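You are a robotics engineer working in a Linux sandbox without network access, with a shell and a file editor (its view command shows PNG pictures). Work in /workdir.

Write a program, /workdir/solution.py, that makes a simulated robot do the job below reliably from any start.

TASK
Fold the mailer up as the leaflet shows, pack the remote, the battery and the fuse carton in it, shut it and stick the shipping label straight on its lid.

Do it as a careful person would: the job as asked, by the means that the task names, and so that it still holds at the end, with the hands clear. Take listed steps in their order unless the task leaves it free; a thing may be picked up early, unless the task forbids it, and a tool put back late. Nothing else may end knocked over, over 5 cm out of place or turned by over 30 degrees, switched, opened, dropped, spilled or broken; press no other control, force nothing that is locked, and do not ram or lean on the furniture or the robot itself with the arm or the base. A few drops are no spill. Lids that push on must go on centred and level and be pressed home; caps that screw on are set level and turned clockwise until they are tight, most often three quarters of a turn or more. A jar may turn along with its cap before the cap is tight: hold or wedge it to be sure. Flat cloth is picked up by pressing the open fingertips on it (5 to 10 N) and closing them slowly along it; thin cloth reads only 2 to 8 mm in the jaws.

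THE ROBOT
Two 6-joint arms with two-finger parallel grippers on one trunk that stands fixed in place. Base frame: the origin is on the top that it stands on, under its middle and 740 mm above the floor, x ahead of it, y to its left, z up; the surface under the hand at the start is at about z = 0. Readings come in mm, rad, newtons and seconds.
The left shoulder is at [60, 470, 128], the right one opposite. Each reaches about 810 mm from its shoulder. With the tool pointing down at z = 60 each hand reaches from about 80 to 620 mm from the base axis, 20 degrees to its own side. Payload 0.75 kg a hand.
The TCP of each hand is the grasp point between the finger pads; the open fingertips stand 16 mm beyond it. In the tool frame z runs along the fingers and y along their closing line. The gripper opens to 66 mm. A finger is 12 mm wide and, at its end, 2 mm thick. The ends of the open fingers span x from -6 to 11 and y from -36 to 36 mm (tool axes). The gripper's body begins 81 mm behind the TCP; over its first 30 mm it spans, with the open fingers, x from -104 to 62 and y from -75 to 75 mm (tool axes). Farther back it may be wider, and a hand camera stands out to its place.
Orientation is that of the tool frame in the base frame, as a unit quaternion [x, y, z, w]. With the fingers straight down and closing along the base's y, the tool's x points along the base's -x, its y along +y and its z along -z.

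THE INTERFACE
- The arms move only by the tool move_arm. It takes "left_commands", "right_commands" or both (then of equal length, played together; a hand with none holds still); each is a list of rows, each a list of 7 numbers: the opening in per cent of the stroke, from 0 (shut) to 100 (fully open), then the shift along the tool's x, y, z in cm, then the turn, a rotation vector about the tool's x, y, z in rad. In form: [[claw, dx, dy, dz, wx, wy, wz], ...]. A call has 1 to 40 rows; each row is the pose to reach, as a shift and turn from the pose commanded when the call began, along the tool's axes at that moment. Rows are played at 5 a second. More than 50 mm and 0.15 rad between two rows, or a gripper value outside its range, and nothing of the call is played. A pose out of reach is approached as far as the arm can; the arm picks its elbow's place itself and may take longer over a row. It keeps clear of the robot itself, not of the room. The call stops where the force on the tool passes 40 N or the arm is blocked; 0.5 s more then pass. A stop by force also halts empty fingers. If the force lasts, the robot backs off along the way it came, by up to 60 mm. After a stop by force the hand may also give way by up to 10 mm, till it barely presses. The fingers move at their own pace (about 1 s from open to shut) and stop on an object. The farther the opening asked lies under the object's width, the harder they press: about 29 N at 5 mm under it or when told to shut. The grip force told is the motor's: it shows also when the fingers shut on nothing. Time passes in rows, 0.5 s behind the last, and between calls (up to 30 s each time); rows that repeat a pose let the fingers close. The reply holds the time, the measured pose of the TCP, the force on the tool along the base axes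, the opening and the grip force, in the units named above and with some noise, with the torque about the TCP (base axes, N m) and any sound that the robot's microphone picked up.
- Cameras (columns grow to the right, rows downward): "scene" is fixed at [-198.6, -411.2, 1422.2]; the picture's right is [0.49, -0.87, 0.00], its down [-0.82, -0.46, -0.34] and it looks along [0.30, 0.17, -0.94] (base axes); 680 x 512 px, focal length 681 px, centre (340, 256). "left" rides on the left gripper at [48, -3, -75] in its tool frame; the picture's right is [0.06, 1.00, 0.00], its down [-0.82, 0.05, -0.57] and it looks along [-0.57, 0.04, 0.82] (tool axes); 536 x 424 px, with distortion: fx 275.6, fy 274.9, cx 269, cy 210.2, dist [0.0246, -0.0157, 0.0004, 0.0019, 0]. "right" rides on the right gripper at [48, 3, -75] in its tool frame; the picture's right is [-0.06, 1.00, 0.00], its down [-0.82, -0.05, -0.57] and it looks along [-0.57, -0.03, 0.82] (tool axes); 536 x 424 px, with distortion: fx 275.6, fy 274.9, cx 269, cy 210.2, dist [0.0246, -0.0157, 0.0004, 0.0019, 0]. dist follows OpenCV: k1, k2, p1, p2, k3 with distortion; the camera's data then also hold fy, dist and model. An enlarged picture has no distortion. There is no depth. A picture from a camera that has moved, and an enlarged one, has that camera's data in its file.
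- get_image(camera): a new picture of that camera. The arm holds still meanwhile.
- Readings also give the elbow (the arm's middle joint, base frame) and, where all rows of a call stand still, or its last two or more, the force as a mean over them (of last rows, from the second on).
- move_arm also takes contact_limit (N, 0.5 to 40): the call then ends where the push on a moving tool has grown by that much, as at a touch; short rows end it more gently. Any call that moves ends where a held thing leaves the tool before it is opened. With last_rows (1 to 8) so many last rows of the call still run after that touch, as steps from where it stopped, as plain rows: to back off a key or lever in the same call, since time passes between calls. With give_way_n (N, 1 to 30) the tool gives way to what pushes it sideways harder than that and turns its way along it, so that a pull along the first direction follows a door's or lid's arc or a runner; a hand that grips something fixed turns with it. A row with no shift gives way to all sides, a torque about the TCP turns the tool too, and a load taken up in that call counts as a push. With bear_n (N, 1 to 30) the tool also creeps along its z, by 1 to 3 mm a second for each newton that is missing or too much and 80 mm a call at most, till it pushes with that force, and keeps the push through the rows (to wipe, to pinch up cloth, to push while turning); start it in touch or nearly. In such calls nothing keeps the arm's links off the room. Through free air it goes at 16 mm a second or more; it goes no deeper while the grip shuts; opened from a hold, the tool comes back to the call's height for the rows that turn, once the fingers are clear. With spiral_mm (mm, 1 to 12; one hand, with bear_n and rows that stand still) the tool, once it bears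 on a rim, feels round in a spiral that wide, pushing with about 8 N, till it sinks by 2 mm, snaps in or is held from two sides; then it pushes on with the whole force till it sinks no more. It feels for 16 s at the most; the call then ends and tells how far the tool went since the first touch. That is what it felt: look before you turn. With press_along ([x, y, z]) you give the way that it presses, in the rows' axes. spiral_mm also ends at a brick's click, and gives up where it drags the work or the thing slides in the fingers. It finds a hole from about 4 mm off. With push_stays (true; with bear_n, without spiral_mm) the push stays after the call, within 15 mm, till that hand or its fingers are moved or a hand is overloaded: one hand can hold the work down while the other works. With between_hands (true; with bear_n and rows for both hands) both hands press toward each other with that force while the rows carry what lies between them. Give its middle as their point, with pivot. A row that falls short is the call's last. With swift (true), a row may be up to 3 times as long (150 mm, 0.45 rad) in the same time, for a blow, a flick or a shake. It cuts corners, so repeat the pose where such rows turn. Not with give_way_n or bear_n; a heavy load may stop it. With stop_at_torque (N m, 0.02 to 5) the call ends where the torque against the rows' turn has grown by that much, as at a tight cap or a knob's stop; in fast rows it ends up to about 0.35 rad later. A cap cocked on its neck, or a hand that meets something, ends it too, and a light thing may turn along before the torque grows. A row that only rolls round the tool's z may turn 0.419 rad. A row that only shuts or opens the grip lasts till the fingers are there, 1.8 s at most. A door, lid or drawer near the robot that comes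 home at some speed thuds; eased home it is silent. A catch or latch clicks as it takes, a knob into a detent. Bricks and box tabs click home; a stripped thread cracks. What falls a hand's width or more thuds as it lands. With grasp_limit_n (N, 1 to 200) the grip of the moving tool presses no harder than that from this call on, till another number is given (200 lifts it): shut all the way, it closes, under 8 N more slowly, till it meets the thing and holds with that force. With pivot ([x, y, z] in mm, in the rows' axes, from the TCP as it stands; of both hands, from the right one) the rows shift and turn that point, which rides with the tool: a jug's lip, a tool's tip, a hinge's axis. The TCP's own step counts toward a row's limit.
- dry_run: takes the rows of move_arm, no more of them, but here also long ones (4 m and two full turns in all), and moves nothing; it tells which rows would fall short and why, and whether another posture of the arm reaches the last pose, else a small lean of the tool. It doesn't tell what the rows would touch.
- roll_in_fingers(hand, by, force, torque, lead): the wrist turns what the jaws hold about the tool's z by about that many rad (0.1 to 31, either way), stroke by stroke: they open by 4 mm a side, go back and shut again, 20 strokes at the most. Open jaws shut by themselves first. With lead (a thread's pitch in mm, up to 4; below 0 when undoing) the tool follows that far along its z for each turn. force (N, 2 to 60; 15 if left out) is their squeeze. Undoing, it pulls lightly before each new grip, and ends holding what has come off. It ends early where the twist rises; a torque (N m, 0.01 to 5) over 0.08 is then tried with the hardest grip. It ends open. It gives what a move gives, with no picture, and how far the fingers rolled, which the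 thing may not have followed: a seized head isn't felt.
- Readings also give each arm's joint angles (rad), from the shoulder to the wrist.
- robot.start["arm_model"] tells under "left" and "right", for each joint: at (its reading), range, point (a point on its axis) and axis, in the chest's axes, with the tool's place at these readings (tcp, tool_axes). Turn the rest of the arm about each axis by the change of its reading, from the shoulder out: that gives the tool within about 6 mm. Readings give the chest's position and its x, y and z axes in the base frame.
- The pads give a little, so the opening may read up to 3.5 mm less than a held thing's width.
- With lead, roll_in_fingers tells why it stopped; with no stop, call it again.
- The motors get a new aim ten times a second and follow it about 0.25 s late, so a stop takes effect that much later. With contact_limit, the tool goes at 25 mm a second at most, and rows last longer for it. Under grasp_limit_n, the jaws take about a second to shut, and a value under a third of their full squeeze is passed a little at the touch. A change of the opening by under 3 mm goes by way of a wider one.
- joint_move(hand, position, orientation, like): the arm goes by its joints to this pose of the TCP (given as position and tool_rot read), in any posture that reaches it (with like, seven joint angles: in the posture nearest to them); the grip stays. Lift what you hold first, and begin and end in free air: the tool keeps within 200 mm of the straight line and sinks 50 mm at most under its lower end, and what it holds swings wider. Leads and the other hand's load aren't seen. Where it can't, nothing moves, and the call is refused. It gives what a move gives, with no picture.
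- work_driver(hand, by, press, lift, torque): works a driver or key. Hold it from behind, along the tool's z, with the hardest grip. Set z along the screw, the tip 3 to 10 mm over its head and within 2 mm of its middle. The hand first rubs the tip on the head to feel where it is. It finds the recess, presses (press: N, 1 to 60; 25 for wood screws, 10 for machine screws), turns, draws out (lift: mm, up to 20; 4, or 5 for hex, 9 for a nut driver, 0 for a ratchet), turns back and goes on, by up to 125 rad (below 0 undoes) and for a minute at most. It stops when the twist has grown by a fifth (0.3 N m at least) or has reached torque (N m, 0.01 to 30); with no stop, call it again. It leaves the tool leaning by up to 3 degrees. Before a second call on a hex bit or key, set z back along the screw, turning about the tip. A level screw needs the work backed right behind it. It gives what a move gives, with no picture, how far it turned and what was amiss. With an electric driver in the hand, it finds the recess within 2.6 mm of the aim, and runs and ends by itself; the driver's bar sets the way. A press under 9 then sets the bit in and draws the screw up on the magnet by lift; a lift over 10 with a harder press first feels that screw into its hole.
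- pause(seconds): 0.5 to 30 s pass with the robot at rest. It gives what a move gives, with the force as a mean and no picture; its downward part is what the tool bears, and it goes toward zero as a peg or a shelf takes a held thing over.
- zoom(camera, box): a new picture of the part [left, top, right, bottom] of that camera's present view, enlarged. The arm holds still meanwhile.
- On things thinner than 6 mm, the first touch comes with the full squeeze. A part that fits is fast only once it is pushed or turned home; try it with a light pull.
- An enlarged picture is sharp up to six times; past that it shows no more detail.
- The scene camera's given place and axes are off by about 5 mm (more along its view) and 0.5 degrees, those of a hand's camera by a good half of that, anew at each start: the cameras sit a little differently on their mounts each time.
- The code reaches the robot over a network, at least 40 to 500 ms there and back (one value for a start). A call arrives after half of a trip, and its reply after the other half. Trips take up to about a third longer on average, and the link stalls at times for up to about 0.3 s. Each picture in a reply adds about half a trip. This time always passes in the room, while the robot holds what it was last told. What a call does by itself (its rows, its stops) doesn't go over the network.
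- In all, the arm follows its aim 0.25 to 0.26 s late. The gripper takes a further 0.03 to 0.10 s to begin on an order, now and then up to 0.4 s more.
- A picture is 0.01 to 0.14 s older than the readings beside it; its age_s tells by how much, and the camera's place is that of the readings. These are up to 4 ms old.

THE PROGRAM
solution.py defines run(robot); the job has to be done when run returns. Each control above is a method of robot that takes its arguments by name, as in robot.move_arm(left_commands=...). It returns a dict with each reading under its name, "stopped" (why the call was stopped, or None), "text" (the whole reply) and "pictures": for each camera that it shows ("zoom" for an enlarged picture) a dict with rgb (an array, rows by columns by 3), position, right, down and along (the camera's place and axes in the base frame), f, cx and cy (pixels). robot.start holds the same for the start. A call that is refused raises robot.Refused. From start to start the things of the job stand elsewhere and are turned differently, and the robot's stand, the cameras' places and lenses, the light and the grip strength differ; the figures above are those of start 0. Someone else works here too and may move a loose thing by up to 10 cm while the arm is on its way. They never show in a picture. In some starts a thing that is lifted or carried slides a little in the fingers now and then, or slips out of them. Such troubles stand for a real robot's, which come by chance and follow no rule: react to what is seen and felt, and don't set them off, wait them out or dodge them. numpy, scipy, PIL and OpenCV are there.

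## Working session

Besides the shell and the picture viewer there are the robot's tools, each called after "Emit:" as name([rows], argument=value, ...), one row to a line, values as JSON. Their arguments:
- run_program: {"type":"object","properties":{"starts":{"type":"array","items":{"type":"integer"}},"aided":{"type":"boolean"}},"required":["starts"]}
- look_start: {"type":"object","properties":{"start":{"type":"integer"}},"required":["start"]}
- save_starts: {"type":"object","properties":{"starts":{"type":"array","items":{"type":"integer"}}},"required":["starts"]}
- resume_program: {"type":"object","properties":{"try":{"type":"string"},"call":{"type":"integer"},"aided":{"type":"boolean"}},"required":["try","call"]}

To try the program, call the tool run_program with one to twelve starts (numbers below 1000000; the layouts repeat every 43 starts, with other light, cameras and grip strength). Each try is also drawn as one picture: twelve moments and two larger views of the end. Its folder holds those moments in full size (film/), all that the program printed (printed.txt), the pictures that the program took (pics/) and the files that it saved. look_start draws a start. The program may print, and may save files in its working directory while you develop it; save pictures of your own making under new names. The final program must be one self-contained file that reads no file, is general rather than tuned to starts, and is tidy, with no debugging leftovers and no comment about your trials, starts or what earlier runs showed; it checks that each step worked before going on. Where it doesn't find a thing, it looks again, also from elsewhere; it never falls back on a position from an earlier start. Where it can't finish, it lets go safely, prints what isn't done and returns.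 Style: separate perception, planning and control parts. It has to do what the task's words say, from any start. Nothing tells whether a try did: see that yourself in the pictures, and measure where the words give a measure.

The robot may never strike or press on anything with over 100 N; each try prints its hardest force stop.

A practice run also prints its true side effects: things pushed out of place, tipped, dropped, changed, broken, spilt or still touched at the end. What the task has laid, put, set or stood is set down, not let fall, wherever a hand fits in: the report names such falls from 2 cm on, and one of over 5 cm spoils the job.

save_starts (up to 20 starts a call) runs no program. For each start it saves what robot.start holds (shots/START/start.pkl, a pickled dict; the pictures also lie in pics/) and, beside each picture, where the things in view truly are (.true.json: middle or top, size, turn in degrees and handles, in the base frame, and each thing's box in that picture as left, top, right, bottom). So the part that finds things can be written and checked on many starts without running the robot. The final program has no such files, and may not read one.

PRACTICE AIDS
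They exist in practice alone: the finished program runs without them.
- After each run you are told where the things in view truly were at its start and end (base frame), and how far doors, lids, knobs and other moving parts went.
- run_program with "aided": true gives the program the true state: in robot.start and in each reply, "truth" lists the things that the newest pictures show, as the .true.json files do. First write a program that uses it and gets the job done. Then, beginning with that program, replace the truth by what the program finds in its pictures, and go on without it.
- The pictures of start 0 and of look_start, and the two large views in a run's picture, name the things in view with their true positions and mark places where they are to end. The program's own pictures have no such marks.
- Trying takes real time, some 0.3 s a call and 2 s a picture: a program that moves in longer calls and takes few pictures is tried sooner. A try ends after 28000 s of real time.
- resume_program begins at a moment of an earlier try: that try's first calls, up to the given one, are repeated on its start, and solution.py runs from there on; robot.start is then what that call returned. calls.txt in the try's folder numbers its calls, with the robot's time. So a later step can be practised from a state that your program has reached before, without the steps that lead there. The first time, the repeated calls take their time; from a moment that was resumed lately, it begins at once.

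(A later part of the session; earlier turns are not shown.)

```bash
cd /workdir && cat src/50_job.py
```

```text
# ======================================================================
# The job: look, do the next step, look whether it worked
# ======================================================================
class Job:
    TRIES = 4

    def __init__(self, robot):
        self.rig, self.tries, self.rounds = Rig(robot), Counter(), []
        self.mailer = self.label = self.fixed = None
        self.items, self.packed, self.views = {}, {}, []

    def count(self, *what, most=TRIES):
        self.tries[what] += 1
        if self.tries[what] > most:
            raise CannotGoOn('this kept failing: ' + ' '.join(what).replace('_', ' '))

    @property
    def room(self):
        return furnish(self.fixed, self.items, self.label)

    def go_home(self):
        self.rig.move({hand: [HOME.on_side_of(hand).placed(self.station)] for hand in HANDS}, FAST, 0.73, by_joints=True)

    @property
    def from_home(self):
        station = self.station
        return max(np.linalg.norm(self.rig[hand].aim.frame.p - HOME.on_side_of(hand).placed(station).frame.p) for hand in HANDS)

    @property
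    def station(self):
        """The frame nearest to the mailer's in which both hands have room to stand by."""
        here = pose_of(self.mailer.frame)
        poses = np.r_[[here], STATIONS] if abs(wrap(here[2] - BEST_STATION[2])) < 0.7 else STATIONS
        slack = self.fixed.slack({hand: [HOME.on_side_of(hand)] for hand in HANDS}, poses)
        return on_table(*poses[np.argmin(np.linalg.norm((poses - here)[:, :2], axis=1) + np.abs(poses[:, 2] - BEST_STATION[2])
                                         + 50 * np.maximum(-5 - slack, 0))])

    # ---- Looking
    def look_from(self, ways, frame):
        views = []
        for w in ways:
            self.rig.move({hand: [w.on_side_of(hand).placed(frame)] for hand in HANDS}, FAST, learn=0.4 * (w is not HOME))
            views += [self.rig.look(hand) for hand in HANDS]
        return views

    def calibrate(self, views):
        """Learns the arms' errors from views of the flat mailer, and with them its exact place."""
        rig = self.rig
        self.rounds.append([])
        for _ in range(2):
            found = [(view, locate_camera(view, self.mailer.frame)) for view in views]
            self.rounds[-1] = [(view.hand, view.q, *place) for view, place in found if place]
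            models, shift = fit_arms(self.rounds, {hand: rig[hand].mount for hand in HANDS})
            self.mailer = Mailer(shift @ self.mailer.frame)
            for hand, arm in rig.arms.items():
                arm.model, arm.aim = models[hand], Way(models[hand].frame(arm.wanted), arm.aim.opening)
            for view in views:
                view.frame = rig[view.hand].camera(view.q)
            if len(self.rounds[-1]) > 0.8 * len(views):
                break

    def survey(self):
        """Finds the mailer, the items, the label and the free table."""
        rig, middle = self.rig, on_table(*BEST_STATION)
        views, overviews = [], []
        for w in SURVEY:
            views += self.look_from([w], middle)
            if w in (SURVEY[0], SURVEY[-1]):
                overviews.append(rig.overview())
        for hand, arm in rig.arms.items():
            arm.mount = fit_mount([view for view in views if view.hand == hand], arm.mount, STROKE)
        for view in views:
            rig.hide_fingers(view)
        blank = next(filter(None, map(find_blank, overviews + [rig.scene] + views)), None)
        if blank is None:
            raise CannotGoOn('the mailer is not to be seen')
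        self.mailer = Mailer(blank)
        self.calibrate(views)
        located = next(filter(None, (locate_camera(view, self.mailer.frame, 0.15) for view in overviews)), None)
        for view in overviews + [rig.scene] if located else ():
            view.frame = located[0]
        views += overviews
        found = {name: self.search(name, views) for name in (*ITEMS, 'label')}
        self.label, self.items = found.pop('label'), found
        self.fixed = fixtures(clear_table(views + [rig.scene]), self.mailer, self.items, self.label)

    def search(self, name, views, near=None, not_at=()):
        """A thing's rough frame; more views from elsewhere are added till it shows."""
        for w in [None, *WIDE_SURVEY]:
            if w:
                self.go_home()
                views += self.look_from([w], on_table(*BEST_STATION)) + [self.rig.overview()]
                self.go_home()
            frame = search_thing(views, name, near, not_at)
            if frame:
                return frame
        raise CannotGoOn(f'the {name} is not to be seen')

    def look_closely(self, hand, name, rough, height, camera):
        """A thing's exact frame, or None, from a hand's camera over where it was last seen."""
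        viewpoint = best_viewpoint(with_mailer(self.room, self.mailer), hand, rough.p, height, camera)
        if np.linalg.norm(viewpoint.frame.p - self.rig[hand].frame.p) > 200:
            self.rig.swing(hand, near_shoulder(hand, viewpoint, 220))
        self.rig.swing(hand, viewpoint)
        return find_thing(self.rig.look(hand), name, rough.p)

    def withdraw(self, hand):
        aim = self.rig[hand].aim
        self.rig.move({hand: [aim.but(max(110 - aim.frame.p[2], 0)), near_shoulder(hand, aim, 220)]}, FAST)
        self.go_home()

    def observe(self, expected):
        """Sees from both hands where the mailer stands and how far its creases are folded."""
        before, self.mailer = self.mailer, expected
        for _ in range(3):
            if self.from_home > 30:
                self.go_home()
            self.views = [self.rig.look(hand) for hand in HANDS]
            self.mailer, doubt = fit_mailer(self.views, expected.changed(self.mailer.frame), before)
            if doubt < SURE and self.from_home < 45:
                return
            if doubt > SURE and before.angles['front'] < WALL_STILL_UP:
                self.mailer = before = before.changed(find_blank(self.rig.overview()))
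        if doubt > 4 * SURE:
            raise CannotGoOn('the mailer is not to be made out')

    def attempt(self, moves, frame=Frame()):
        try:
            self.rig.perform(moves, frame)
        except Blocked:
            self.rig.let_go()

    # ---- Items
    def find_item(self, name):
        """Looks at an item from closer and closer, till it is where it was last seen. Gives the best grip on it."""
        height, close, missed = FAR_LOOK, CLOSE_LOOK, []
        while True:
            self.count('look at the', name, most=24)
            last = self.items[name]
            hand, frame, *_ = best_item_grip(with_mailer(self.room, self.mailer), name, last)
            seen = self.look_closely(hand, name, frame, height, frame.yaw / DEG + 90)
            if seen:
                self.items[name] = seen
                grip = best_item_grip(with_mailer(self.room, self.mailer), name, seen)
                if grip[0] != hand:
                    self.withdraw(hand)
                elif height == close and np.linalg.norm(seen.p - last.p) < 15 and np.cos(grip[1].yaw - frame.yaw) > 0:
                    return grip
            elif height < FAR_LOOK:
                close += 20
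            else:
                self.withdraw(hand)
                missed_before = [place for place in missed if np.linalg.norm(place - last.p) < 20]
                missed.append(last.p)
                self.items[name] = self.search(name, [self.rig.overview()], missed[0], missed_before)
            height = close if seen else FAR_LOOK

    def pick_up(self, name):
        """Grips an item and lifts it a little. Gives the hand, the item's frame on the table and the hand's lean."""
        rig, squeeze, failed = self.rig, ITEMS[name][0] - 5, 0
        while True:
            self.count('pick up the', name, most=9)
            hand, frame, lean, slack = self.find_item(name)
            if slack < 4 * failed and self.nudge(hand, name, slack - 12 * failed):
                continue
            grip = item_grip(name, lean).placed(frame)
            rig.swing(hand, grip.but(35), learn=0.4)
            self.attempt([({hand: [grip]}, dict(speed=60)), ({hand: [grip.but(0, squeeze)]}, {}),
                          ({hand: [grip.but(32, squeeze)]}, dict(speed=100))])
            if self.holds(hand, name):
                return hand, frame, lean
            failed += 1
            if rig[hand].aim.opening == squeeze and rig[hand].width > squeeze + 1:
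                self.attempt([({hand: [grip.but(2, squeeze)] + [grip.but(2)] * 3 + [grip.but(60)]}, dict(speed=100))])

    def nudge(self, looking, name, slack):
        """Pushes an item out of a tight spot, unless that is tighter still than gripping it there."""
        merit, hand, ways, pushed = nudges(with_mailer(self.room, self.mailer), name, self.items[name])[3 * self.tries['nudge the', name]]
        if merit < 4 * slack:
            return False
        self.count('nudge the', name, most=6)
        self.withdraw(looking)
        self.attempt([({hand: [near_shoulder(hand, ways[0], 220), ways[0]]}, dict(speed=FAST, by_joints=True)), ({hand: ways[1:]}, dict(speed=70))])
        self.withdraw(hand)
        self.items[name] = pushed
        return True

    def holds(self, hand, name):
        return -4.2 < self.rig[hand].width - ITEMS[name][0] < 3

    def set_down(self, hand, name, lean, place):
        grip = item_grip(name, lean).but(opening=ITEMS[name][0] - 5).placed(place)
        self.attempt([({hand: [grip.but(30)]}, {}), ({hand: [grip.but(0.5)]}, dict(speed=60)), ({hand: [grip.but(0.5, grip.opening + 20)]}, {})])
        self.items[name] = place
        self.withdraw(hand)

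    def clear_items(self, wanted):
        """Sets aside the items that lie where these points have to go."""
        for name in self.items:
            if self.room.only(name).gaps(wanted).min() < 14:
                hand, frame, lean = self.pick_up(name)
                place = parking_place(with_mailer(self.room, self.mailer), name, hand, frame, lean, wanted[wanted[:, 2] < 35])
                self.set_down(hand, name, lean, place)

    def put_in(self, name):
        """Carries an item into the box. Gives its place there if the hand kept hold of it all the way."""
        rig, place = self.rig, packing_place(name, self.packed)
        hand, origin, lean = self.pick_up(name)
        way_in, down, way_out = ([w.placed(self.mailer.frame) for w in ways] for ways in packing_ways(name, hand, lean, place))
        lifted = near_shoulder(hand, rig[hand].aim, 110)
        rig.move({hand: [lifted]})
        rig.swing(hand, way_in[0])
        if not self.holds(hand, name):
            return None
        try:
            rig.move({hand: way_in[1:]}, learn=0.3)
            rig.move({hand: down[:1]}, speed=90, learn=0.3, within=8)
            rig.move({hand: down[1:]}, speed=40)
        except Blocked:
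            rig.move({hand: way_in[::-1]})
            rig.swing(hand, lifted)
            return self.set_down(hand, name, lean, origin)
        held = self.holds(hand, name)
        rig.move({hand: way_out[:1]})
        rig.move({hand: way_out[1:]})
        return place if held else None

    def pack(self):
        fixed = self.room.without(*ITEMS)
        self.slide_to(best_station(fixed, last_steps(fixed, self.mailer, self.items, self.label)), 25)
        while self.items:
            name = next(iter(self.items))
            self.count('pack the', name)
            place = self.put_in(name)
            self.observe(self.mailer)
            place = find_in_box(self.views, self.mailer, name) or place
            if place:
                self.packed[name] = place
                del self.items[name]
        self.mailer.done.add('packed')

    # ---- Folding
    def slide_to(self, goal, within=12):
        """Moves the mailer to a pose, after the items that are in its way or in that of the coming steps."""
        while np.linalg.norm(wrap((pose_of(self.mailer.frame) - goal) / (1000, 1000, 1)) * (1000, 1000, 150)) > within:
            self.count('slide the mailer', most=20)
            mailer, flat = self.mailer, self.mailer.angles['front'] < WALL_STILL_UP
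            path = slide_path(self.room, mailer, goal)
            fixed = self.room.without(*ITEMS)
            end, moves = cage(fixed, path) if flat else tow(fixed, mailer, path)
            if end < 1:
                return
            later = [carried(swept(choices[0]), goal[None])[0] for choices, _ in coming_steps(mailer, 9 * flat)]
            self.clear_items(np.concatenate([*carried(mailer.points(), path), *(swept(ways) for ways, _ in moves), *later]))
            self.attempt(moves)
            self.observe(mailer.changed(on_table(*path[end])))

    def set_up(self):
        """Brings the flat mailer to where both arms can work on it, and calibrates them there."""
        self.go_home()
        self.slide_to(best_station(self.room.without(*ITEMS), coming_steps(self.mailer)))
        pose = pose_of(self.station)[None]
        ways = [w for w in CLOSE_SURVEY if w is HOME or self.room.slack({hand: [w.on_side_of(hand)] for hand in HANDS}, pose)[0] > 0]
        self.calibrate(self.look_from(ways, self.station))

    def best_plan(self, pose):
        fixed = self.room.without(*ITEMS)
        return max(((fixed.slack(plan.ways(), pose[None])[0], plan) for plan in next_plans(self.mailer)), key=lambda pair: pair[0])

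    def do_step(self, step):
        slack, plan = self.best_plan(pose_of(self.mailer.frame))
        if slack < 0 and step is not press_lid and self.mailer.angles['lid'] < 30:
            goal = best_station(self.room.without(*ITEMS), coming_steps(self.mailer))
            if self.best_plan(goal)[0] > slack + 5:
                self.slide_to(goal)
                slack, plan = self.best_plan(pose_of(self.mailer.frame))
        self.count(step.__name__, plan.hand)
        was_up = self.mailer.angles['outer', SIDE[plan.hand]] > SIDE_UP
        self.clear_items(self.mailer.frame(swept(plan.ways())))
        self.rig.clicks = 0
        self.attempt(plan.moves, self.mailer.frame)
        unheard = step is roll_side and self.rig.clicks < 2
        self.observe(self.mailer.changed(None, plan.result, () if unheard else plan.done))
        if unheard and self.mailer.angles['outer', SIDE[plan.hand]] > SIDE_UP and was_up:
            self.mailer = self.mailer.changed(None, plan.result, plan.done)

    def fold(self):
        while step := next_step(self.mailer)[0]:
            self.do_step(step)

    # ---- The label
    def find_label(self):
        """Looks at the label closely. Gives the hand that did."""
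        while True:
            self.count('look at the label', most=8)
            hand = min(HANDS, key=lambda hand: np.linalg.norm(self.label.p - SHOULDER[hand]))
            seen = self.look_closely(hand, 'label', self.label, 100 + 10 * self.tries['look at the label',], -90 * SIDE[hand])
            if seen:
                self.label = seen
                return hand
            self.withdraw(hand)
            self.label = self.search('label', [self.rig.overview()], self.label.p)

    def peel(self):
        """Pinches the label's free end and draws it off the feeder. Gives the hand, its grip and the half turns to make."""
        rig, refused = self.rig, []
        while True:
            looking = self.find_label()
            options = [option for option in label_options(self.room, self.label, self.mailer) if option[1:3] not in refused]
            if not options:
                raise CannotGoOn('no hand can get at the label')
            _, hand, grip, turns = options[0]
            if hand != looking:
                self.withdraw(looking)
            near, pinch, off = ([w.placed(self.label) for w in ways] for ways in peel_label(*grip))
            try:
                rig.swing(hand, near[0].but(20))
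                rig.move({hand: near}, learn=0.4, within=7)
                break
            except Blocked:
                refused.append((hand, grip))
                rig.let_go()
                self.withdraw(hand)
        self.note(hand)
        rig.move({hand: pinch}, speed=35)
        self.note(hand)
        rig.move({hand: off}, speed=40)
        rig.move({hand: [off[-1].but(50)]})
        return hand, grip, turns

    def stick(self):
        rig, box = self.rig, self.mailer.frame
        while True:
            hand, grip, turns = self.peel()
            shown, expected = show_label(hand, *grip[1:])
            rig.swing(hand, shown.but(20).placed(box), shown.placed(box))
            seen = SLABS['label'].fit(rig.look(OTHER[hand]), rig[hand].frame @ shown.frame.inverse() @ expected, (12, 6, 3))
            left_behind = not seen and search_thing([rig.overview()], 'label', self.label.p)
            if not left_behind or np.linalg.norm(left_behind.p - self.label.p) > 30:
                break
            self.go_home()
        slip = seen.inverse() @ rig[hand].frame @ shown.frame.inverse() @ expected if seen else Frame()
        plan = label_plan(self.mailer, hand, grip, turns, slip)
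        rig.swing(hand, plan.ways()[hand][0].but(30).placed(box))
        self.attempt(plan.moves, box)
        self.observe(self.mailer)
        self.fold()
        target = self.mailer.frame @ label_place(self.mailer)
        found = [SLABS['label'].fit(view, target, (14, 7, 3)) for view in self.views]
        if not any(frame and abs(wrap(frame.yaw - target.yaw)) < 5 * DEG for frame in found):
            raise CannotGoOn('the label is not seen to lie straight on the lid')

    def note(self, hand):
        self.rig.look(hand)


def run(robot):
    job = Job(robot)
    stages = [(job.survey, 'finding the things'), (job.set_up, 'placing the mailer'), (job.fold, 'folding the mailer'),
              (job.pack, 'packing the items'), (job.fold, 'shutting the lid'), (job.stick, 'sticking the label on')]
    for i, (stage, _) in enumerate(stages):
        try:
            stage()
        except (CannotGoOn, Blocked, robot.Refused) as reason:
            print(f'Stopped: {reason}. Not done: {", ".join(name for _, name in stages[i:])}.')
            job.rig.let_go()
            return
```

```bash
cd /workdir && cat src/10_geometry.py src/30_planning.py
```

```text
"""Folds a roll-end mailer, packs it, shuts it and labels it, with two arms."""
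import re
from collections import Counter
from functools import partial
from itertools import product

import cv2
import numpy as np
from scipy.ndimage import map_coordinates
from scipy.optimize import least_squares
from scipy.spatial import ConvexHull
from scipy.spatial.transform import Rotation

# ======================================================================
# Geometry: rotations, the arms and the die line of the mailer
# ======================================================================
HANDS = ('left', 'right')
OTHER = {'left': 'right', 'right': 'left'}
SIDE = {'left': -1, 'right': 1}
DEG = np.pi / 180


def vec(*values):
    return np.array(values, float)


UP = vec(0, 0, 1)


def unit(v):
    v = np.asarray(v, float)
    return v / np.linalg.norm(v)


def wrap(angle):
    return (angle + np.pi) % (2 * np.pi) - np.pi


def rot(v):
    return cv2.Rodrigues(np.array(v, float))[0]


def rot_vector(R):
    return Rotation.from_matrix(R).as_rotvec()


def rot_about(axis, angle):
    i, j = (axis + 1) % 3, (axis + 2) % 3
    R = np.zeros(np.shape(angle) + (3, 3))
    R[..., axis, axis] = 1
    R[..., i, i] = R[..., j, j] = np.cos(angle)
    R[..., j, i], R[..., i, j] = np.sin(angle), -np.sin(angle)
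    return R


rot_x, rot_y, rot_z = (partial(rot_about, axis) for axis in range(3))


class Frame:
    """A place (mm) and three axes."""

    def __init__(self, p=(0, 0, 0), R=np.eye(3)):
        self.p, self.R = np.array(p, float), R

    def __matmul__(self, other):
        return Frame(self.p + self.R @ other.p, self.R @ other.R)

    def __call__(self, points):
        return np.asarray(points, float) @ self.R.T + self.p

    def local(self, points):
        return (np.asarray(points, float) - self.p) @ self.R

    def inverse(self):
        return Frame(-self.p @ self.R, self.R.T)

    def shifted(self, by):
        return Frame(self.p + by, self.R)

    def toward(self, other, share):
        turn = rot_vector(self.R.T @ other.R)
        return Frame(self.p + (other.p - self.p) * share, self.R @ rot(turn * share))

    @property
    def yaw(self):
        return np.arctan2(self.R[1, 0], self.R[0, 0])


def on_table(x, y, yaw, z=0):
    return Frame((x, y, z), rot_z(yaw))


# ---- The arms. A hand's frame has the tool's axes and lies between the ends of the fingers.
SHOULDER = {'left': vec(60, 470, 128), 'right': vec(60, -470, 128)}
BASES, MAST = list(SHOULDER.values()), np.zeros(3)
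UPPER_ARM, CRANK, FOREARM, WRIST_TO_TCP = 305.9, 0.1959, 300.0, 199.7
TIP = vec(3, 0, 16)
STROKE = 66.0


def forward(hand, q):
    """The TCP's frame for six joint angles."""
    waist = rot_z(q[0])
    forearm = waist @ rot_y(q[1] + q[2])
    wrist = SHOULDER[hand] + waist @ rot_y(q[1] + CRANK)[:, 2] * UPPER_ARM + forearm[:, 2] * FOREARM
    R = forearm @ rot_z(q[3]) @ rot_y(q[4]) @ rot_z(q[5])
    return Frame(wrist + R[:, 2] * WRIST_TO_TCP, R)


def inverse(hand, tcp, least_bend=0):
    """The joint angles, elbow up, for one or many frames of the TCP."""
    x, y, z = np.moveaxis(tcp.p - tcp.R[..., 2] * WRIST_TO_TCP - SHOULDER[hand], -1, 0)
    waist, out = np.arctan2(y, x), np.hypot(x, y)
    bend = np.arccos(np.clip((out ** 2 + z ** 2 - UPPER_ARM ** 2 - FOREARM ** 2) / (2 * UPPER_ARM * FOREARM), -1, 1))
    bend = np.maximum(bend, least_bend)
    lean = np.arctan2(out, z) - np.arctan2(FOREARM * np.sin(bend), UPPER_ARM + FOREARM * np.cos(bend))
    M = rot_y(-lean - bend) @ rot_z(-waist) @ tcp.R
    return np.stack([waist, lean - CRANK, bend + CRANK, np.arctan2(M[..., 1, 2], M[..., 0, 2]),
                     np.arccos(np.clip(M[..., 2, 2], -1, 1)), np.arctan2(M[..., 2, 1], -M[..., 2, 0])], -1)


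def corners(xs, ys, zs):
    return np.array(list(product(xs, ys, zs)), float)


def wire(points, step=16):
    """Points along the edges of the convex body that these span."""
    hull = ConvexHull(points)
    edges = {tuple(sorted(pair)) for face in hull.simplices for pair in zip(face, np.roll(face, 1))}
    lines = [np.linspace(a, b, int(np.linalg.norm(b - a) / step) + 2) for a, b in hull.points[list(edges), :]]
    return np.unique(np.concatenate(lines).round(2), axis=0)


FINGER = np.concatenate([corners((-5, 5), (0, 1.5), [0]), corners((-25, 20), (6, 27), [-55]),
                         corners((-31, 25), (8, 27), [-69]), corners((-21, 15), (10, 27), [-90])])
GRIPPER = [corners((-21, 15), (-75, 75), (-114, -90)), corners((-33, 33), (-33, 33), (-235, -114)),
           corners((15, 59), (-23, 23), (-130, -85)),
           np.r_[corners([-107], (-24, 24), (-155, -115)), corners([-30], (-45, 45), (-150, -115))]]
FINGER_WIRE, GRIPPER_WIRE = wire(FINGER, 25), np.concatenate([wire(part, 40) for part in GRIPPER])


def both_fingers(points, opening):
    return [(points + (0, opening / 2, 0)) * (1, s, 1) for s in (1, -1)]


# ---- The loose things. An item's frame lies on the table, with x along its short side.
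ITEMS = {'remote': vec(48, 100, 16), 'battery': vec(40, 66, 16), 'fuse carton': vec(42, 60, 16)}
LABEL, FEEDER = vec(58, 80, 0), vec(120, 118, 75)
FEEDER_LIP = -16.5  # along the label's y; beyond it the label hangs free


def rectangle(size, z=0):
    return np.array([(x * size[0] / 2, y * size[1] / 2, z) for x, y in ((-1, -1), (1, -1), (1, 1), (-1, 1))])


def feeder_outline(label):
    return label(rectangle(FEEDER) + (0, FEEDER_LIP + FEEDER[1] / 2, 0))


def along_edges(outline, step, shortest=9):
    """Points spread along a closed outline, and the outline's direction at each."""
    points, directions = [], []
    for a, b in zip(outline, np.roll(outline, -1, 0)):
        length = np.linalg.norm(b - a)
        if length >= shortest:
            count = max(1, int(length / step))
            points += [a + (b - a) * (i + 0.5) / count for i in range(count)]
            directions += [(b - a) / length] * count
    return np.array(points), np.array(directions)


# ---- The mailer. Its frame lies on the table under the floor's middle: u to its right, v toward the lid.
CARD = 3.0


def both_halves(half):
    return half + [(-u, v) for u, v in reversed(half) if u]


def die_line():
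    """Each panel as (parent, point on its crease, the crease's axis, outline), all as it lies flat."""
    notch = [(0, -119), (5.5, -120.5), (9.5, -124.5), (11, -130)]
    panels = {
        'floor': (None, (0, 0), (1, 0), both_halves([(98.3, -59), (98.3, 59)])),
        'front': ('floor', (0, -59), (-1, 0), both_halves(notch + [(95, -130), (95, -59)])),
        'back': ('floor', (0, 59), (1, 0), both_halves([(95, 59), (95, 130)])),
        'lid': ('back', (0, 130), (1, 0), both_halves([(87.2, 130), (87.2, 244.5)])),
        'tuck': ('lid', (0, 244.5), (1, 0),
                 both_halves([(82.2, 244.5), (82.3, 286), (81, 294.8), (76.2, 302.4), (69, 307.5), (60, 309.3)])),
    }
    ear = [(95, 62.6), (145.8, 62.6), (149.6, 66.5), (149.6, 112), (124.8, 125.7), (95, 127.6)]
    wing = [(87.2, 133), (97, 134.3), (107, 138.2), (117.3, 144.7), (128.4, 154.7), (138.7, 166.8),
            (148.7, 181.4), (148.7, 216), (87.2, 238.2)]
    for s in (1, -1):
        for name, parent, u, outline in (
                ('outer', 'floor', 98.3, [(98.3, -60.3), (169.4, -60.3), (169.4, 60.3), (98.3, 60.3)]),
                ('rim', ('outer', s), 169.4, [(169.4, -55.9), (176.2, -55.9), (176.2, 55.9), (169.4, 55.9)]),
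                ('inner', ('rim', s), 176.2, [(176.2, -55.9), (244.8, -53), (244.8, 53), (176.2, 55.9)]),
                ('back ear', 'back', 95, ear),
                ('front ear', 'front', 95, [(a, -b) for a, b in reversed(ear)]),
                ('wing', 'lid', 87.2, wing)):
            panels[name, s] = (parent, (s * u, 0), (0, -s), [(s * a, b) for a, b in outline[::s]])
    return panels


PANELS = die_line()
BLANK = np.array(both_halves([
    (0, -119), (5.5, -120.5), (9.5, -124.5), (11, -130), (95, -130), (95, -127.6), (124.8, -125.7), (149.6, -112),
    (149.6, -66.5), (145.8, -62.6), (145.8, -60.3), (169.4, -60.3), (170, -55.9), (244.8, -53), (244.8, -42.8),
    (247.9, -40.4), (247.9, -21.8), (244.8, -19.3), (244.8, 19.3), (247.9, 21.8), (247.9, 40.4), (244.8, 42.8),
    (244.8, 53), (170, 55.9), (169.4, 60.3), (145.8, 60.3), (145.8, 62.6), (149.6, 66.5), (149.6, 112),
    (124.8, 125.7), (95, 127.6), (97, 134.3), (107, 138.2), (117.3, 144.7), (128.4, 154.7), (138.7, 166.8),
    (148.7, 181.4), (148.7, 216), (87.2, 238.2), (87.2, 244.5), (82.2, 244.5), (82.3, 286), (81, 294.8),
    (76.2, 302.4), (69, 307.5), (60, 309.3)]))


PANEL_RIMS = {name: along_edges(np.array([(u, v, CARD / 2) for u, v in panel[3]]), 10, 4)[0]
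              for name, panel in PANELS.items()}


def crease(name, angle):
    _, point, axis, _ = PANELS[name]
    R, p = rot(vec(*axis, 0) * angle * DEG), vec(*point, CARD / 2)
    return Frame(p - R @ p, R)


def panel_frame(name, angles):
    """What carries a panel from where it lies flat to where the creases' angles (degrees) put it."""
    return panel_frame(PANELS[name][0], angles) @ crease(name, angles.get(name, 0)) if name else Frame()


class Mailer:
    """Where the mailer stands, how far its creases are folded, and the steps that a picture can't vouch for."""

    def __init__(self, frame, angles=(), done=()):
        self.frame, self.angles, self.done = frame, {**dict.fromkeys(PANELS, 0.0), **dict(angles)}, set(done)

    def changed(self, frame=None, angles=(), done=()):
        return Mailer(frame or self.frame, {**self.angles, **dict(angles)}, self.done | set(done))

    def points(self):
        """Points on the rims of all panels, in the mailer's own frame."""
        return np.concatenate([panel_frame(name, self.angles)(rim) for name, rim in PANEL_RIMS.items()])


def as_seen_by(hand, angles):
    """The angles, named so that side 1 is this hand's side."""
    return {(name if isinstance(name, str) else (name[0], name[1] * SIDE[hand])): angle for name, angle in angles.items()}


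# ======================================================================
# Planning: ways for the hands, and the room that they need
# ======================================================================
JOINT_LOW, JOINT_HIGH = vec(-3.0, -1.7, -3.0, -2.95, 0.2, -2.95), vec(3.0, 1.2, 2.95, 2.95, 2.15, 2.95)
REACH = 600
AMPLE = 14  # mm to spare beyond which more is no better
FAST = 235
DOWN = np.diag([1., -1, -1])
MIRROR = vec(-1, 1, 1)


class Way:
    """A point on a hand's way: its frame, the opening in mm, and the force in N to push with."""

    def __init__(self, frame, opening, push=(0, 0, 0)):
        self.frame, self.opening, self.push = frame, opening, vec(*push)

    def but(self, up=0, opening=None, push=(0, 0, 0)):
        return Way(self.frame.shifted(UP * up), self.opening if opening is None else opening, push)

    def placed(self, frame):
        return Way(frame @ self.frame, self.opening, frame.R @ self.push)

    def on_side_of(self, hand):
        if hand == 'right':
            return self
        return Way(Frame(self.frame.p * MIRROR, MIRROR[:, None] * self.frame.R * (1, -1, 1)), self.opening, self.push * MIRROR)

    def points(self):
        return self.frame(np.concatenate([GRIPPER_WIRE, *both_fingers(FINGER_WIRE, self.opening)]))


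def hand_axes(lean, camera):
    """The axes of a hand that leans toward (x, y) by so many degrees, with its camera on the side of this bearing."""
    return rot(vec(-lean[1], lean[0], 0) * DEG) @ rot_z(camera * DEG) @ DOWN


def way(point, lean=(0, 0), camera=0, opening=0, finger=(0, 0), push=(0, 0, 0)):
    """The way that puts the middle of the fingertips at a point, or else the tip that lies toward `finger`."""
    R = hand_axes(lean, camera)
    return Way(Frame(vec(*point) - R[:, 1] * np.sign(R[:2, 1] @ finger) * opening / 2, R), opening, push)


HOME = way((230, 15, 250), (10, 0), 0, STROKE)
BESIDE = way((170, -70, 150), (10, -4), 0, 40)


class Plan:
    """A step's moves in the mailer's frame. The worker's and the helper's ways each have +u on their own side."""

    def __init__(self, hand, done=()):
        self.hand, self.moves, self.result, self.done = hand, [], {}, set(done)
        self.worker = self.helper = self.pin = HOME

    def go(self, worker=(), helper=(), brace=0, **how):
        """Adds a move. With `brace`, the helper leans against that share of the worker's push."""
        if brace:
            helper = [self.pin.but(push=self.pin.push + brace * w.push * (1, -1, 0)) for w in worker]
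        self.worker, self.helper = [self.worker, *worker][-1], [self.helper, *helper][-1]
        ways = {hand: [w.on_side_of(hand) for w in ways]
                for hand, ways in ((self.hand, worker), (OTHER[self.hand], helper)) if ways}
        self.moves.append((ways, how))

    def hold(self, spot, force):
        """The helper, from above this spot, pins it down."""
        self.pin = spot.but(push=spot.push - UP * force)
        self.go(helper=[spot.but(12)], learn=0.4)
        self.go(helper=[spot.but(push=self.pin.push * share) for share in (0, 0.5, 1)], speed=50, within=9)

    def leave(self, worker=(), helper=()):
        self.go([*worker, HOME], [*helper, HOME], speed=FAST)

    def expect(self, angles):
        self.result.update(as_seen_by(self.hand, angles))

    def ways(self):
        return {hand: [w for ways, _ in self.moves for w in ways.get(hand, ())] for hand in HANDS}


def pose_of(frame):
    return vec(*frame.p[:2], frame.yaw)


def carried(points, poses):
    """The points as each pose (x, y, yaw) on the table carries them."""
    flat = (points[:, 0] + 1j * points[:, 1]) * np.exp(1j * poses[:, 2:]) + poses[:, :1] + 1j * poses[:, 1:2]
    return np.stack(np.broadcast_arrays(flat.real, flat.imag, points[:, 2]), -1)


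def undersides(points, cell=12):
    """Of the points over each small square of the table, the lowest."""
    points = points[points[:, 2].argsort()]
    return points[np.unique((points[:, :2] // cell) @ (1, 1000), return_index=True)[1]]


def swept(ways):
    return undersides(np.concatenate([w.points() for some in ways.values() for w in some]))


def reach_slack(ways, poses=np.zeros((1, 3))):
    """For each pose of the ways' frame, about how many mm the arms have to spare in reach and joint range."""
    slack = np.full(len(poses), np.inf)
    for hand, some in ways.items():
        frames = [w.frame @ Frame(-TIP) for w in some]
        tcp = Frame(carried(np.array([f.p for f in frames]), poses), rot_z(poses[:, 2:]) @ np.array([f.R for f in frames]))
        q, wrist = inverse(hand, tcp), tcp.p - tcp.R[..., 2] * WRIST_TO_TCP - SHOULDER[hand]
        slack = np.min([slack, REACH - np.linalg.norm(wrist, axis=-1).max(1),
                        150 * np.minimum(q - JOINT_LOW, JOINT_HIGH - q).min((1, 2))], 0)
    return slack


class Room:
    """What stands on the table: for each thing its height and every place's distance from it."""
    MARGIN = 12

    def __init__(self, things=()):
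        self.things = dict(things)

    def adding(self, name, covered, height):
        outside, inside = (cv2.distanceTransform(mask.astype('u1'), cv2.DIST_L2, 5) for mask in (~covered, covered))
        return Room({**self.things, name: (height, (np.minimum(outside, 1000) - inside) * MAP_STEP)})

    def without(self, *names):
        return Room({name: thing for name, thing in self.things.items() if name not in names})

    def only(self, *names):
        return Room({name: self.things[name] for name in names if name in self.things})

    def gaps(self, points):
        cells = np.moveaxis(map_cells(points), -1, 0)[::-1]
        gaps = np.full(points.shape[:-1], 500.0)
        for height, distance in self.things.values():
            near = points[..., 2] < height + 60
            found = map_coordinates(distance, cells[:, near], order=1, mode='nearest')
            gaps[near] = np.minimum(gaps[near], np.maximum(found, points[near][:, 2] - height))
        return gaps

    def slack(self, ways, poses=np.zeros((1, 3)), also=np.zeros((0, 3))):
        """For each pose of the ways' frame, the mm to spare for the arms, and for further points that go along."""
        gaps = self.gaps(carried(undersides(np.r_[swept(ways), also]), poses)).min(1)
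        return np.minimum(gaps - self.MARGIN, reach_slack(ways, poses))


def fixtures(clear, mailer, items, label):
    """The room without the loose things: whatever is neither clear table nor one of them counts as tall."""
    known = clear | map_area(mailer.frame(SLABS['blank'].points), 25) | map_area(feeder_outline(label), 40) | map_discs(BASES, 175)
    for name, frame in items.items():
        known |= map_area(frame(rectangle(ITEMS[name])), 30)
    tall = cv2.morphologyEx((~known).astype('u1'), cv2.MORPH_OPEN, np.ones((7, 7))) > 0
    room = Room().adding('tall', tall | map_discs([MAST], 50), 1000)
    return room.adding('plates', map_discs(BASES, 116), 25).adding('bases', map_discs(BASES, 100), 200)


def furnish(room, items, label):
    room = room.adding('feeder', map_area(feeder_outline(label)) | map_area(label(rectangle(LABEL))), FEEDER[2])
    for name, frame in items.items():
        room = room.adding(name, map_area(frame(rectangle(ITEMS[name]))), ITEMS[name][2])
    return room


# ---- Where the mailer should stand, and how it gets there
BEST_STATION = vec(300, 0, -90 * DEG)
STATIONS = BEST_STATION + corners(np.arange(-60, 61, 15), np.arange(-165, 166, 15), np.arange(-35, 36, 7) * DEG)


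def coming_steps(mailer, count=9):
    """For each of the next steps, the ways to choose from, and points on the mailer as it should be by then."""
    for later in range(count):
        plans = next_plans(mailer)
        if later and next_step(mailer)[0] is break_side:
            del plans[1:]
        if plans:
            yield [plan.ways() for plan in plans], mailer.points()
            mailer = mailer.changed(None, plans[0].result, plans[0].done)


def best_station(room, steps):
    """The pose with room for the first of the steps and, as far as can be, for those after it."""
    poses = STATIONS
    score = -np.linalg.norm((poses - BEST_STATION) * (1, 1, 300), axis=1) / 40
    for later, (choices, points) in enumerate(steps):
        slack = np.minimum(np.max([room.slack(ways, poses, points) for ways in choices], 0), AMPLE)
        if later:
            score += 0.8 ** later * (np.maximum(slack, 0) + 20 * (slack > 3))
        else:
            good = slack > slack.max() - 8
            poses, score = poses[good], (score + 2 * slack)[good]
    return poses[score.argmax()]


def slide_path(room, mailer, goal):
    """Poses that take the mailer to the goal, well clear of what is fixed and if possible of the items."""
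    start, middle = pose_of(mailer.frame), vec(0, 50, 0)
    points = undersides(mailer.points(), 20) - middle
    fixed, loose = room.without(*ITEMS), room.only(*ITEMS)
    turn, tries = wrap(goal[2] - start[2]), []
    for by in [turn] + [turn - np.sign(turn) * 2 * np.pi] * int(abs(turn) > 2):
        ends = np.array([start, (*goal[:2], start[2] + by)])
        ends[:, :2] = carried(middle[None], ends)[:, 0, :2]
        share = np.linspace(0, 1, 12 + int(abs(by) * 9))
        waves = np.sin(np.pi * share[:, None] * np.arange(1, 6))

        def path(x):
            return np.linspace(*ends, len(share)) + waves @ x.reshape(-1, 3) / (1, 1, 250)

        def misfit(x):
            moved = carried(points, path(x))
            return np.r_[np.maximum(30 - fixed.gaps(moved).min(1), 0), 0.1 * np.maximum(30 - loose.gaps(moved).min(1), 0),
                         0.2 * (np.diff(path(x), axis=0) * (1, 1, 250)).ravel()]

        fit = least_squares(misfit, np.zeros(15), x_scale=30, max_nfev=20)
        tries.append((fit.cost, path(fit.x)))
    poses = min(tries, key=lambda t: t[0])[1]
    return np.c_[carried(-middle[None], poses)[:, 0, :2], poses[:, 2]]


# Inner corners of the flat mailer: where a fingertip is set down, and where it then lodges.
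NOOKS = {'behind': ((164, 75, 0), (153.5, 64.5, 0)), 'before': ((164, -75, 0), (153.5, -64.5, 0)),
         'tuck': ((101, 254, 0), (90, 246, 0)), 'thumb': ((0, -137, 0), (0, -123, 0))}
NOOK_PAIRS = [('behind', 'before'), ('tuck', 'before'), ('behind', 'thumb'), ('tuck', 'thumb')]


def arms_apart(tips):
    """For rows of places of both hands, how far each is from the other arm, seen from above."""
    gaps = []
    for hand in HANDS:
        arm, to = ((tips[h] - SHOULDER[hand])[:, :2] for h in (hand, OTHER[hand]))
        share = np.clip((arm * to).sum(1) / (arm * arm).sum(1), 0, 1)
        gaps.append(np.linalg.norm(to - arm * share[:, None], axis=1))
    return np.min(gaps, 0)


def run_length(slack):
    """The last index up to which there is room, and the least slack till then."""
    end = np.argmax(np.r_[slack, -1] < 0) - 1
    return end, slack[:end + 1].min(initial=AMPLE)


def nook_posture(room, hand, track):
    """The axes in which a hand can follow a nook farthest, and its slack along the track."""
    options = []
    x, y, _ = SHOULDER[hand] - track[:12, 1].mean(0)
    # A fingertip that is pushed outward over the table digs in when it is near its shoulder.
    outward = (track[:, 1] - SHOULDER[hand])[:, :2] @ (1, 1j)
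    heading = np.diff(np.r_[track[:1, 0], track[:, 1]], axis=0)[:, :2] @ (1, 1j)
    glide = np.abs(outward) - 305 * np.cos(np.angle(heading / outward))
    for lean, veer, camera in product((16, 5), (0, -35, 35), (90, -90)):
        bearing = np.arctan2(y, x) / DEG + veer
        tip = way((0, 0, 0), rot_z(bearing * DEG)[:2, 0] * lean, bearing + camera)
        slack = np.min([glide, *(room.slack({hand: [tip]}, track[:, lodged]) for lodged in (0, 1))], 0)
        options.append((run_length(slack), tip.frame.R, slack))
    return max(options, key=lambda option: option[0])[1:]


def cage(room, path):
    """How far along the path two fingertips in facing nooks can take the flat mailer, and the moves for that."""
    tracks = {(nook, s): carried(np.array(NOOKS[nook]) * (s, 1, 1), path) for nook, s in product(NOOKS, (1, -1))}
    postures = {(hand, nook): nook_posture(room, hand, tracks[nook]) for hand, nook in product(HANDS, tracks)}

    def merit(nooks):
        apart = arms_apart({hand: tracks[nook][:, 1] for hand, nook in nooks.items()})
        return run_length(np.min([apart - 195, *(postures[pair][1] for pair in nooks.items())], 0))

    def tip(hand, i, lodged, push=(0, 0, 0)):
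        return Way(Frame(tracks[nooks[hand]][i, lodged], postures[hand, nooks[hand]][0]), 0, push)

    def entering(hand):
        outside, lodged = tracks[nooks[hand]][0]
        drag = 4.3 * unit(lodged - outside) - 5 * UP
        return ([tip(hand, 0, 0).but(up) for up in (7, 3, 1)] + [tip(hand, 0, 0, -3 * UP)]
                + [tip(hand, 0, 0, drag), tip(hand, 0, 1, drag), pressing(hand, 0)])

    def pressing(hand, i):
        own, other = (tracks[nooks[h]][:, 1] for h in (hand, OTHER[hand]))
        return tip(hand, i, 1, 3.5 * unit(other[i] - own[i]) + 4.7 * unit(np.gradient(own, axis=0)[i]) * (0 < i < end) - 5 * UP)

    nooks = max((dict(zip(hands, zip(pair, (s, -s)))) for pair, s, hands in product(NOOK_PAIRS, (1, -1), (HANDS, HANDS[::-1]))), key=merit)
    end = merit(nooks)[0]
    return end, [({hand: [tip(hand, 0, 0).but(130)] for hand in HANDS}, dict(speed=FAST, by_joints=True)),
                 ({hand: [tip(hand, 0, 0).but(16)] for hand in HANDS}, dict(speed=FAST, learn=0.4)),
                 ({hand: entering(hand) for hand in HANDS}, dict(speed=35)),
                 ({hand: [pressing(hand, i) for i in range(1, end + 1)] for hand in HANDS}, dict(speed=90)),
                 ({hand: [tip(hand, end, 1).but(up) for up in (0, 3, 8, 130)] for hand in HANDS}, {})]


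def tow(room, mailer, path):
    """The path's end, and the moves that take the mailer there by its standing front wall."""
    options = []
    for hand in HANDS:
        def grip(i, angle, up, opening):
            return wall_grip(angle, 40).but(up, opening).on_side_of(hand).placed(on_table(*path[i]))

        front, aside = mailer.angles['front'], BESIDE.on_side_of(hand)
        moves = [([aside.placed(mailer.frame), grip(0, front, 45, 40), grip(0, front, 0, 40)], dict(speed=FAST, learn=0.3)),
                 ([grip(0, 88, 0, 20)], {}), ([grip(0, 88, 0, 0)], {}),
                 ([grip(i, 88, 1, 0) for i in range(len(path))], dict(speed=80, turn=0.25)),
                 ([grip(-1, 88, 0, 30)], {}), ([grip(-1, 88, 45, 30), aside.placed(on_table(*path[-1]))], dict(speed=FAST))]
        options.append((room.slack({hand: [w for ways, _ in moves for w in ways]})[0], [({hand: ways}, how) for ways, how in moves]))
    return len(path) - 1, max(options, key=lambda option: option[0])[1]
```

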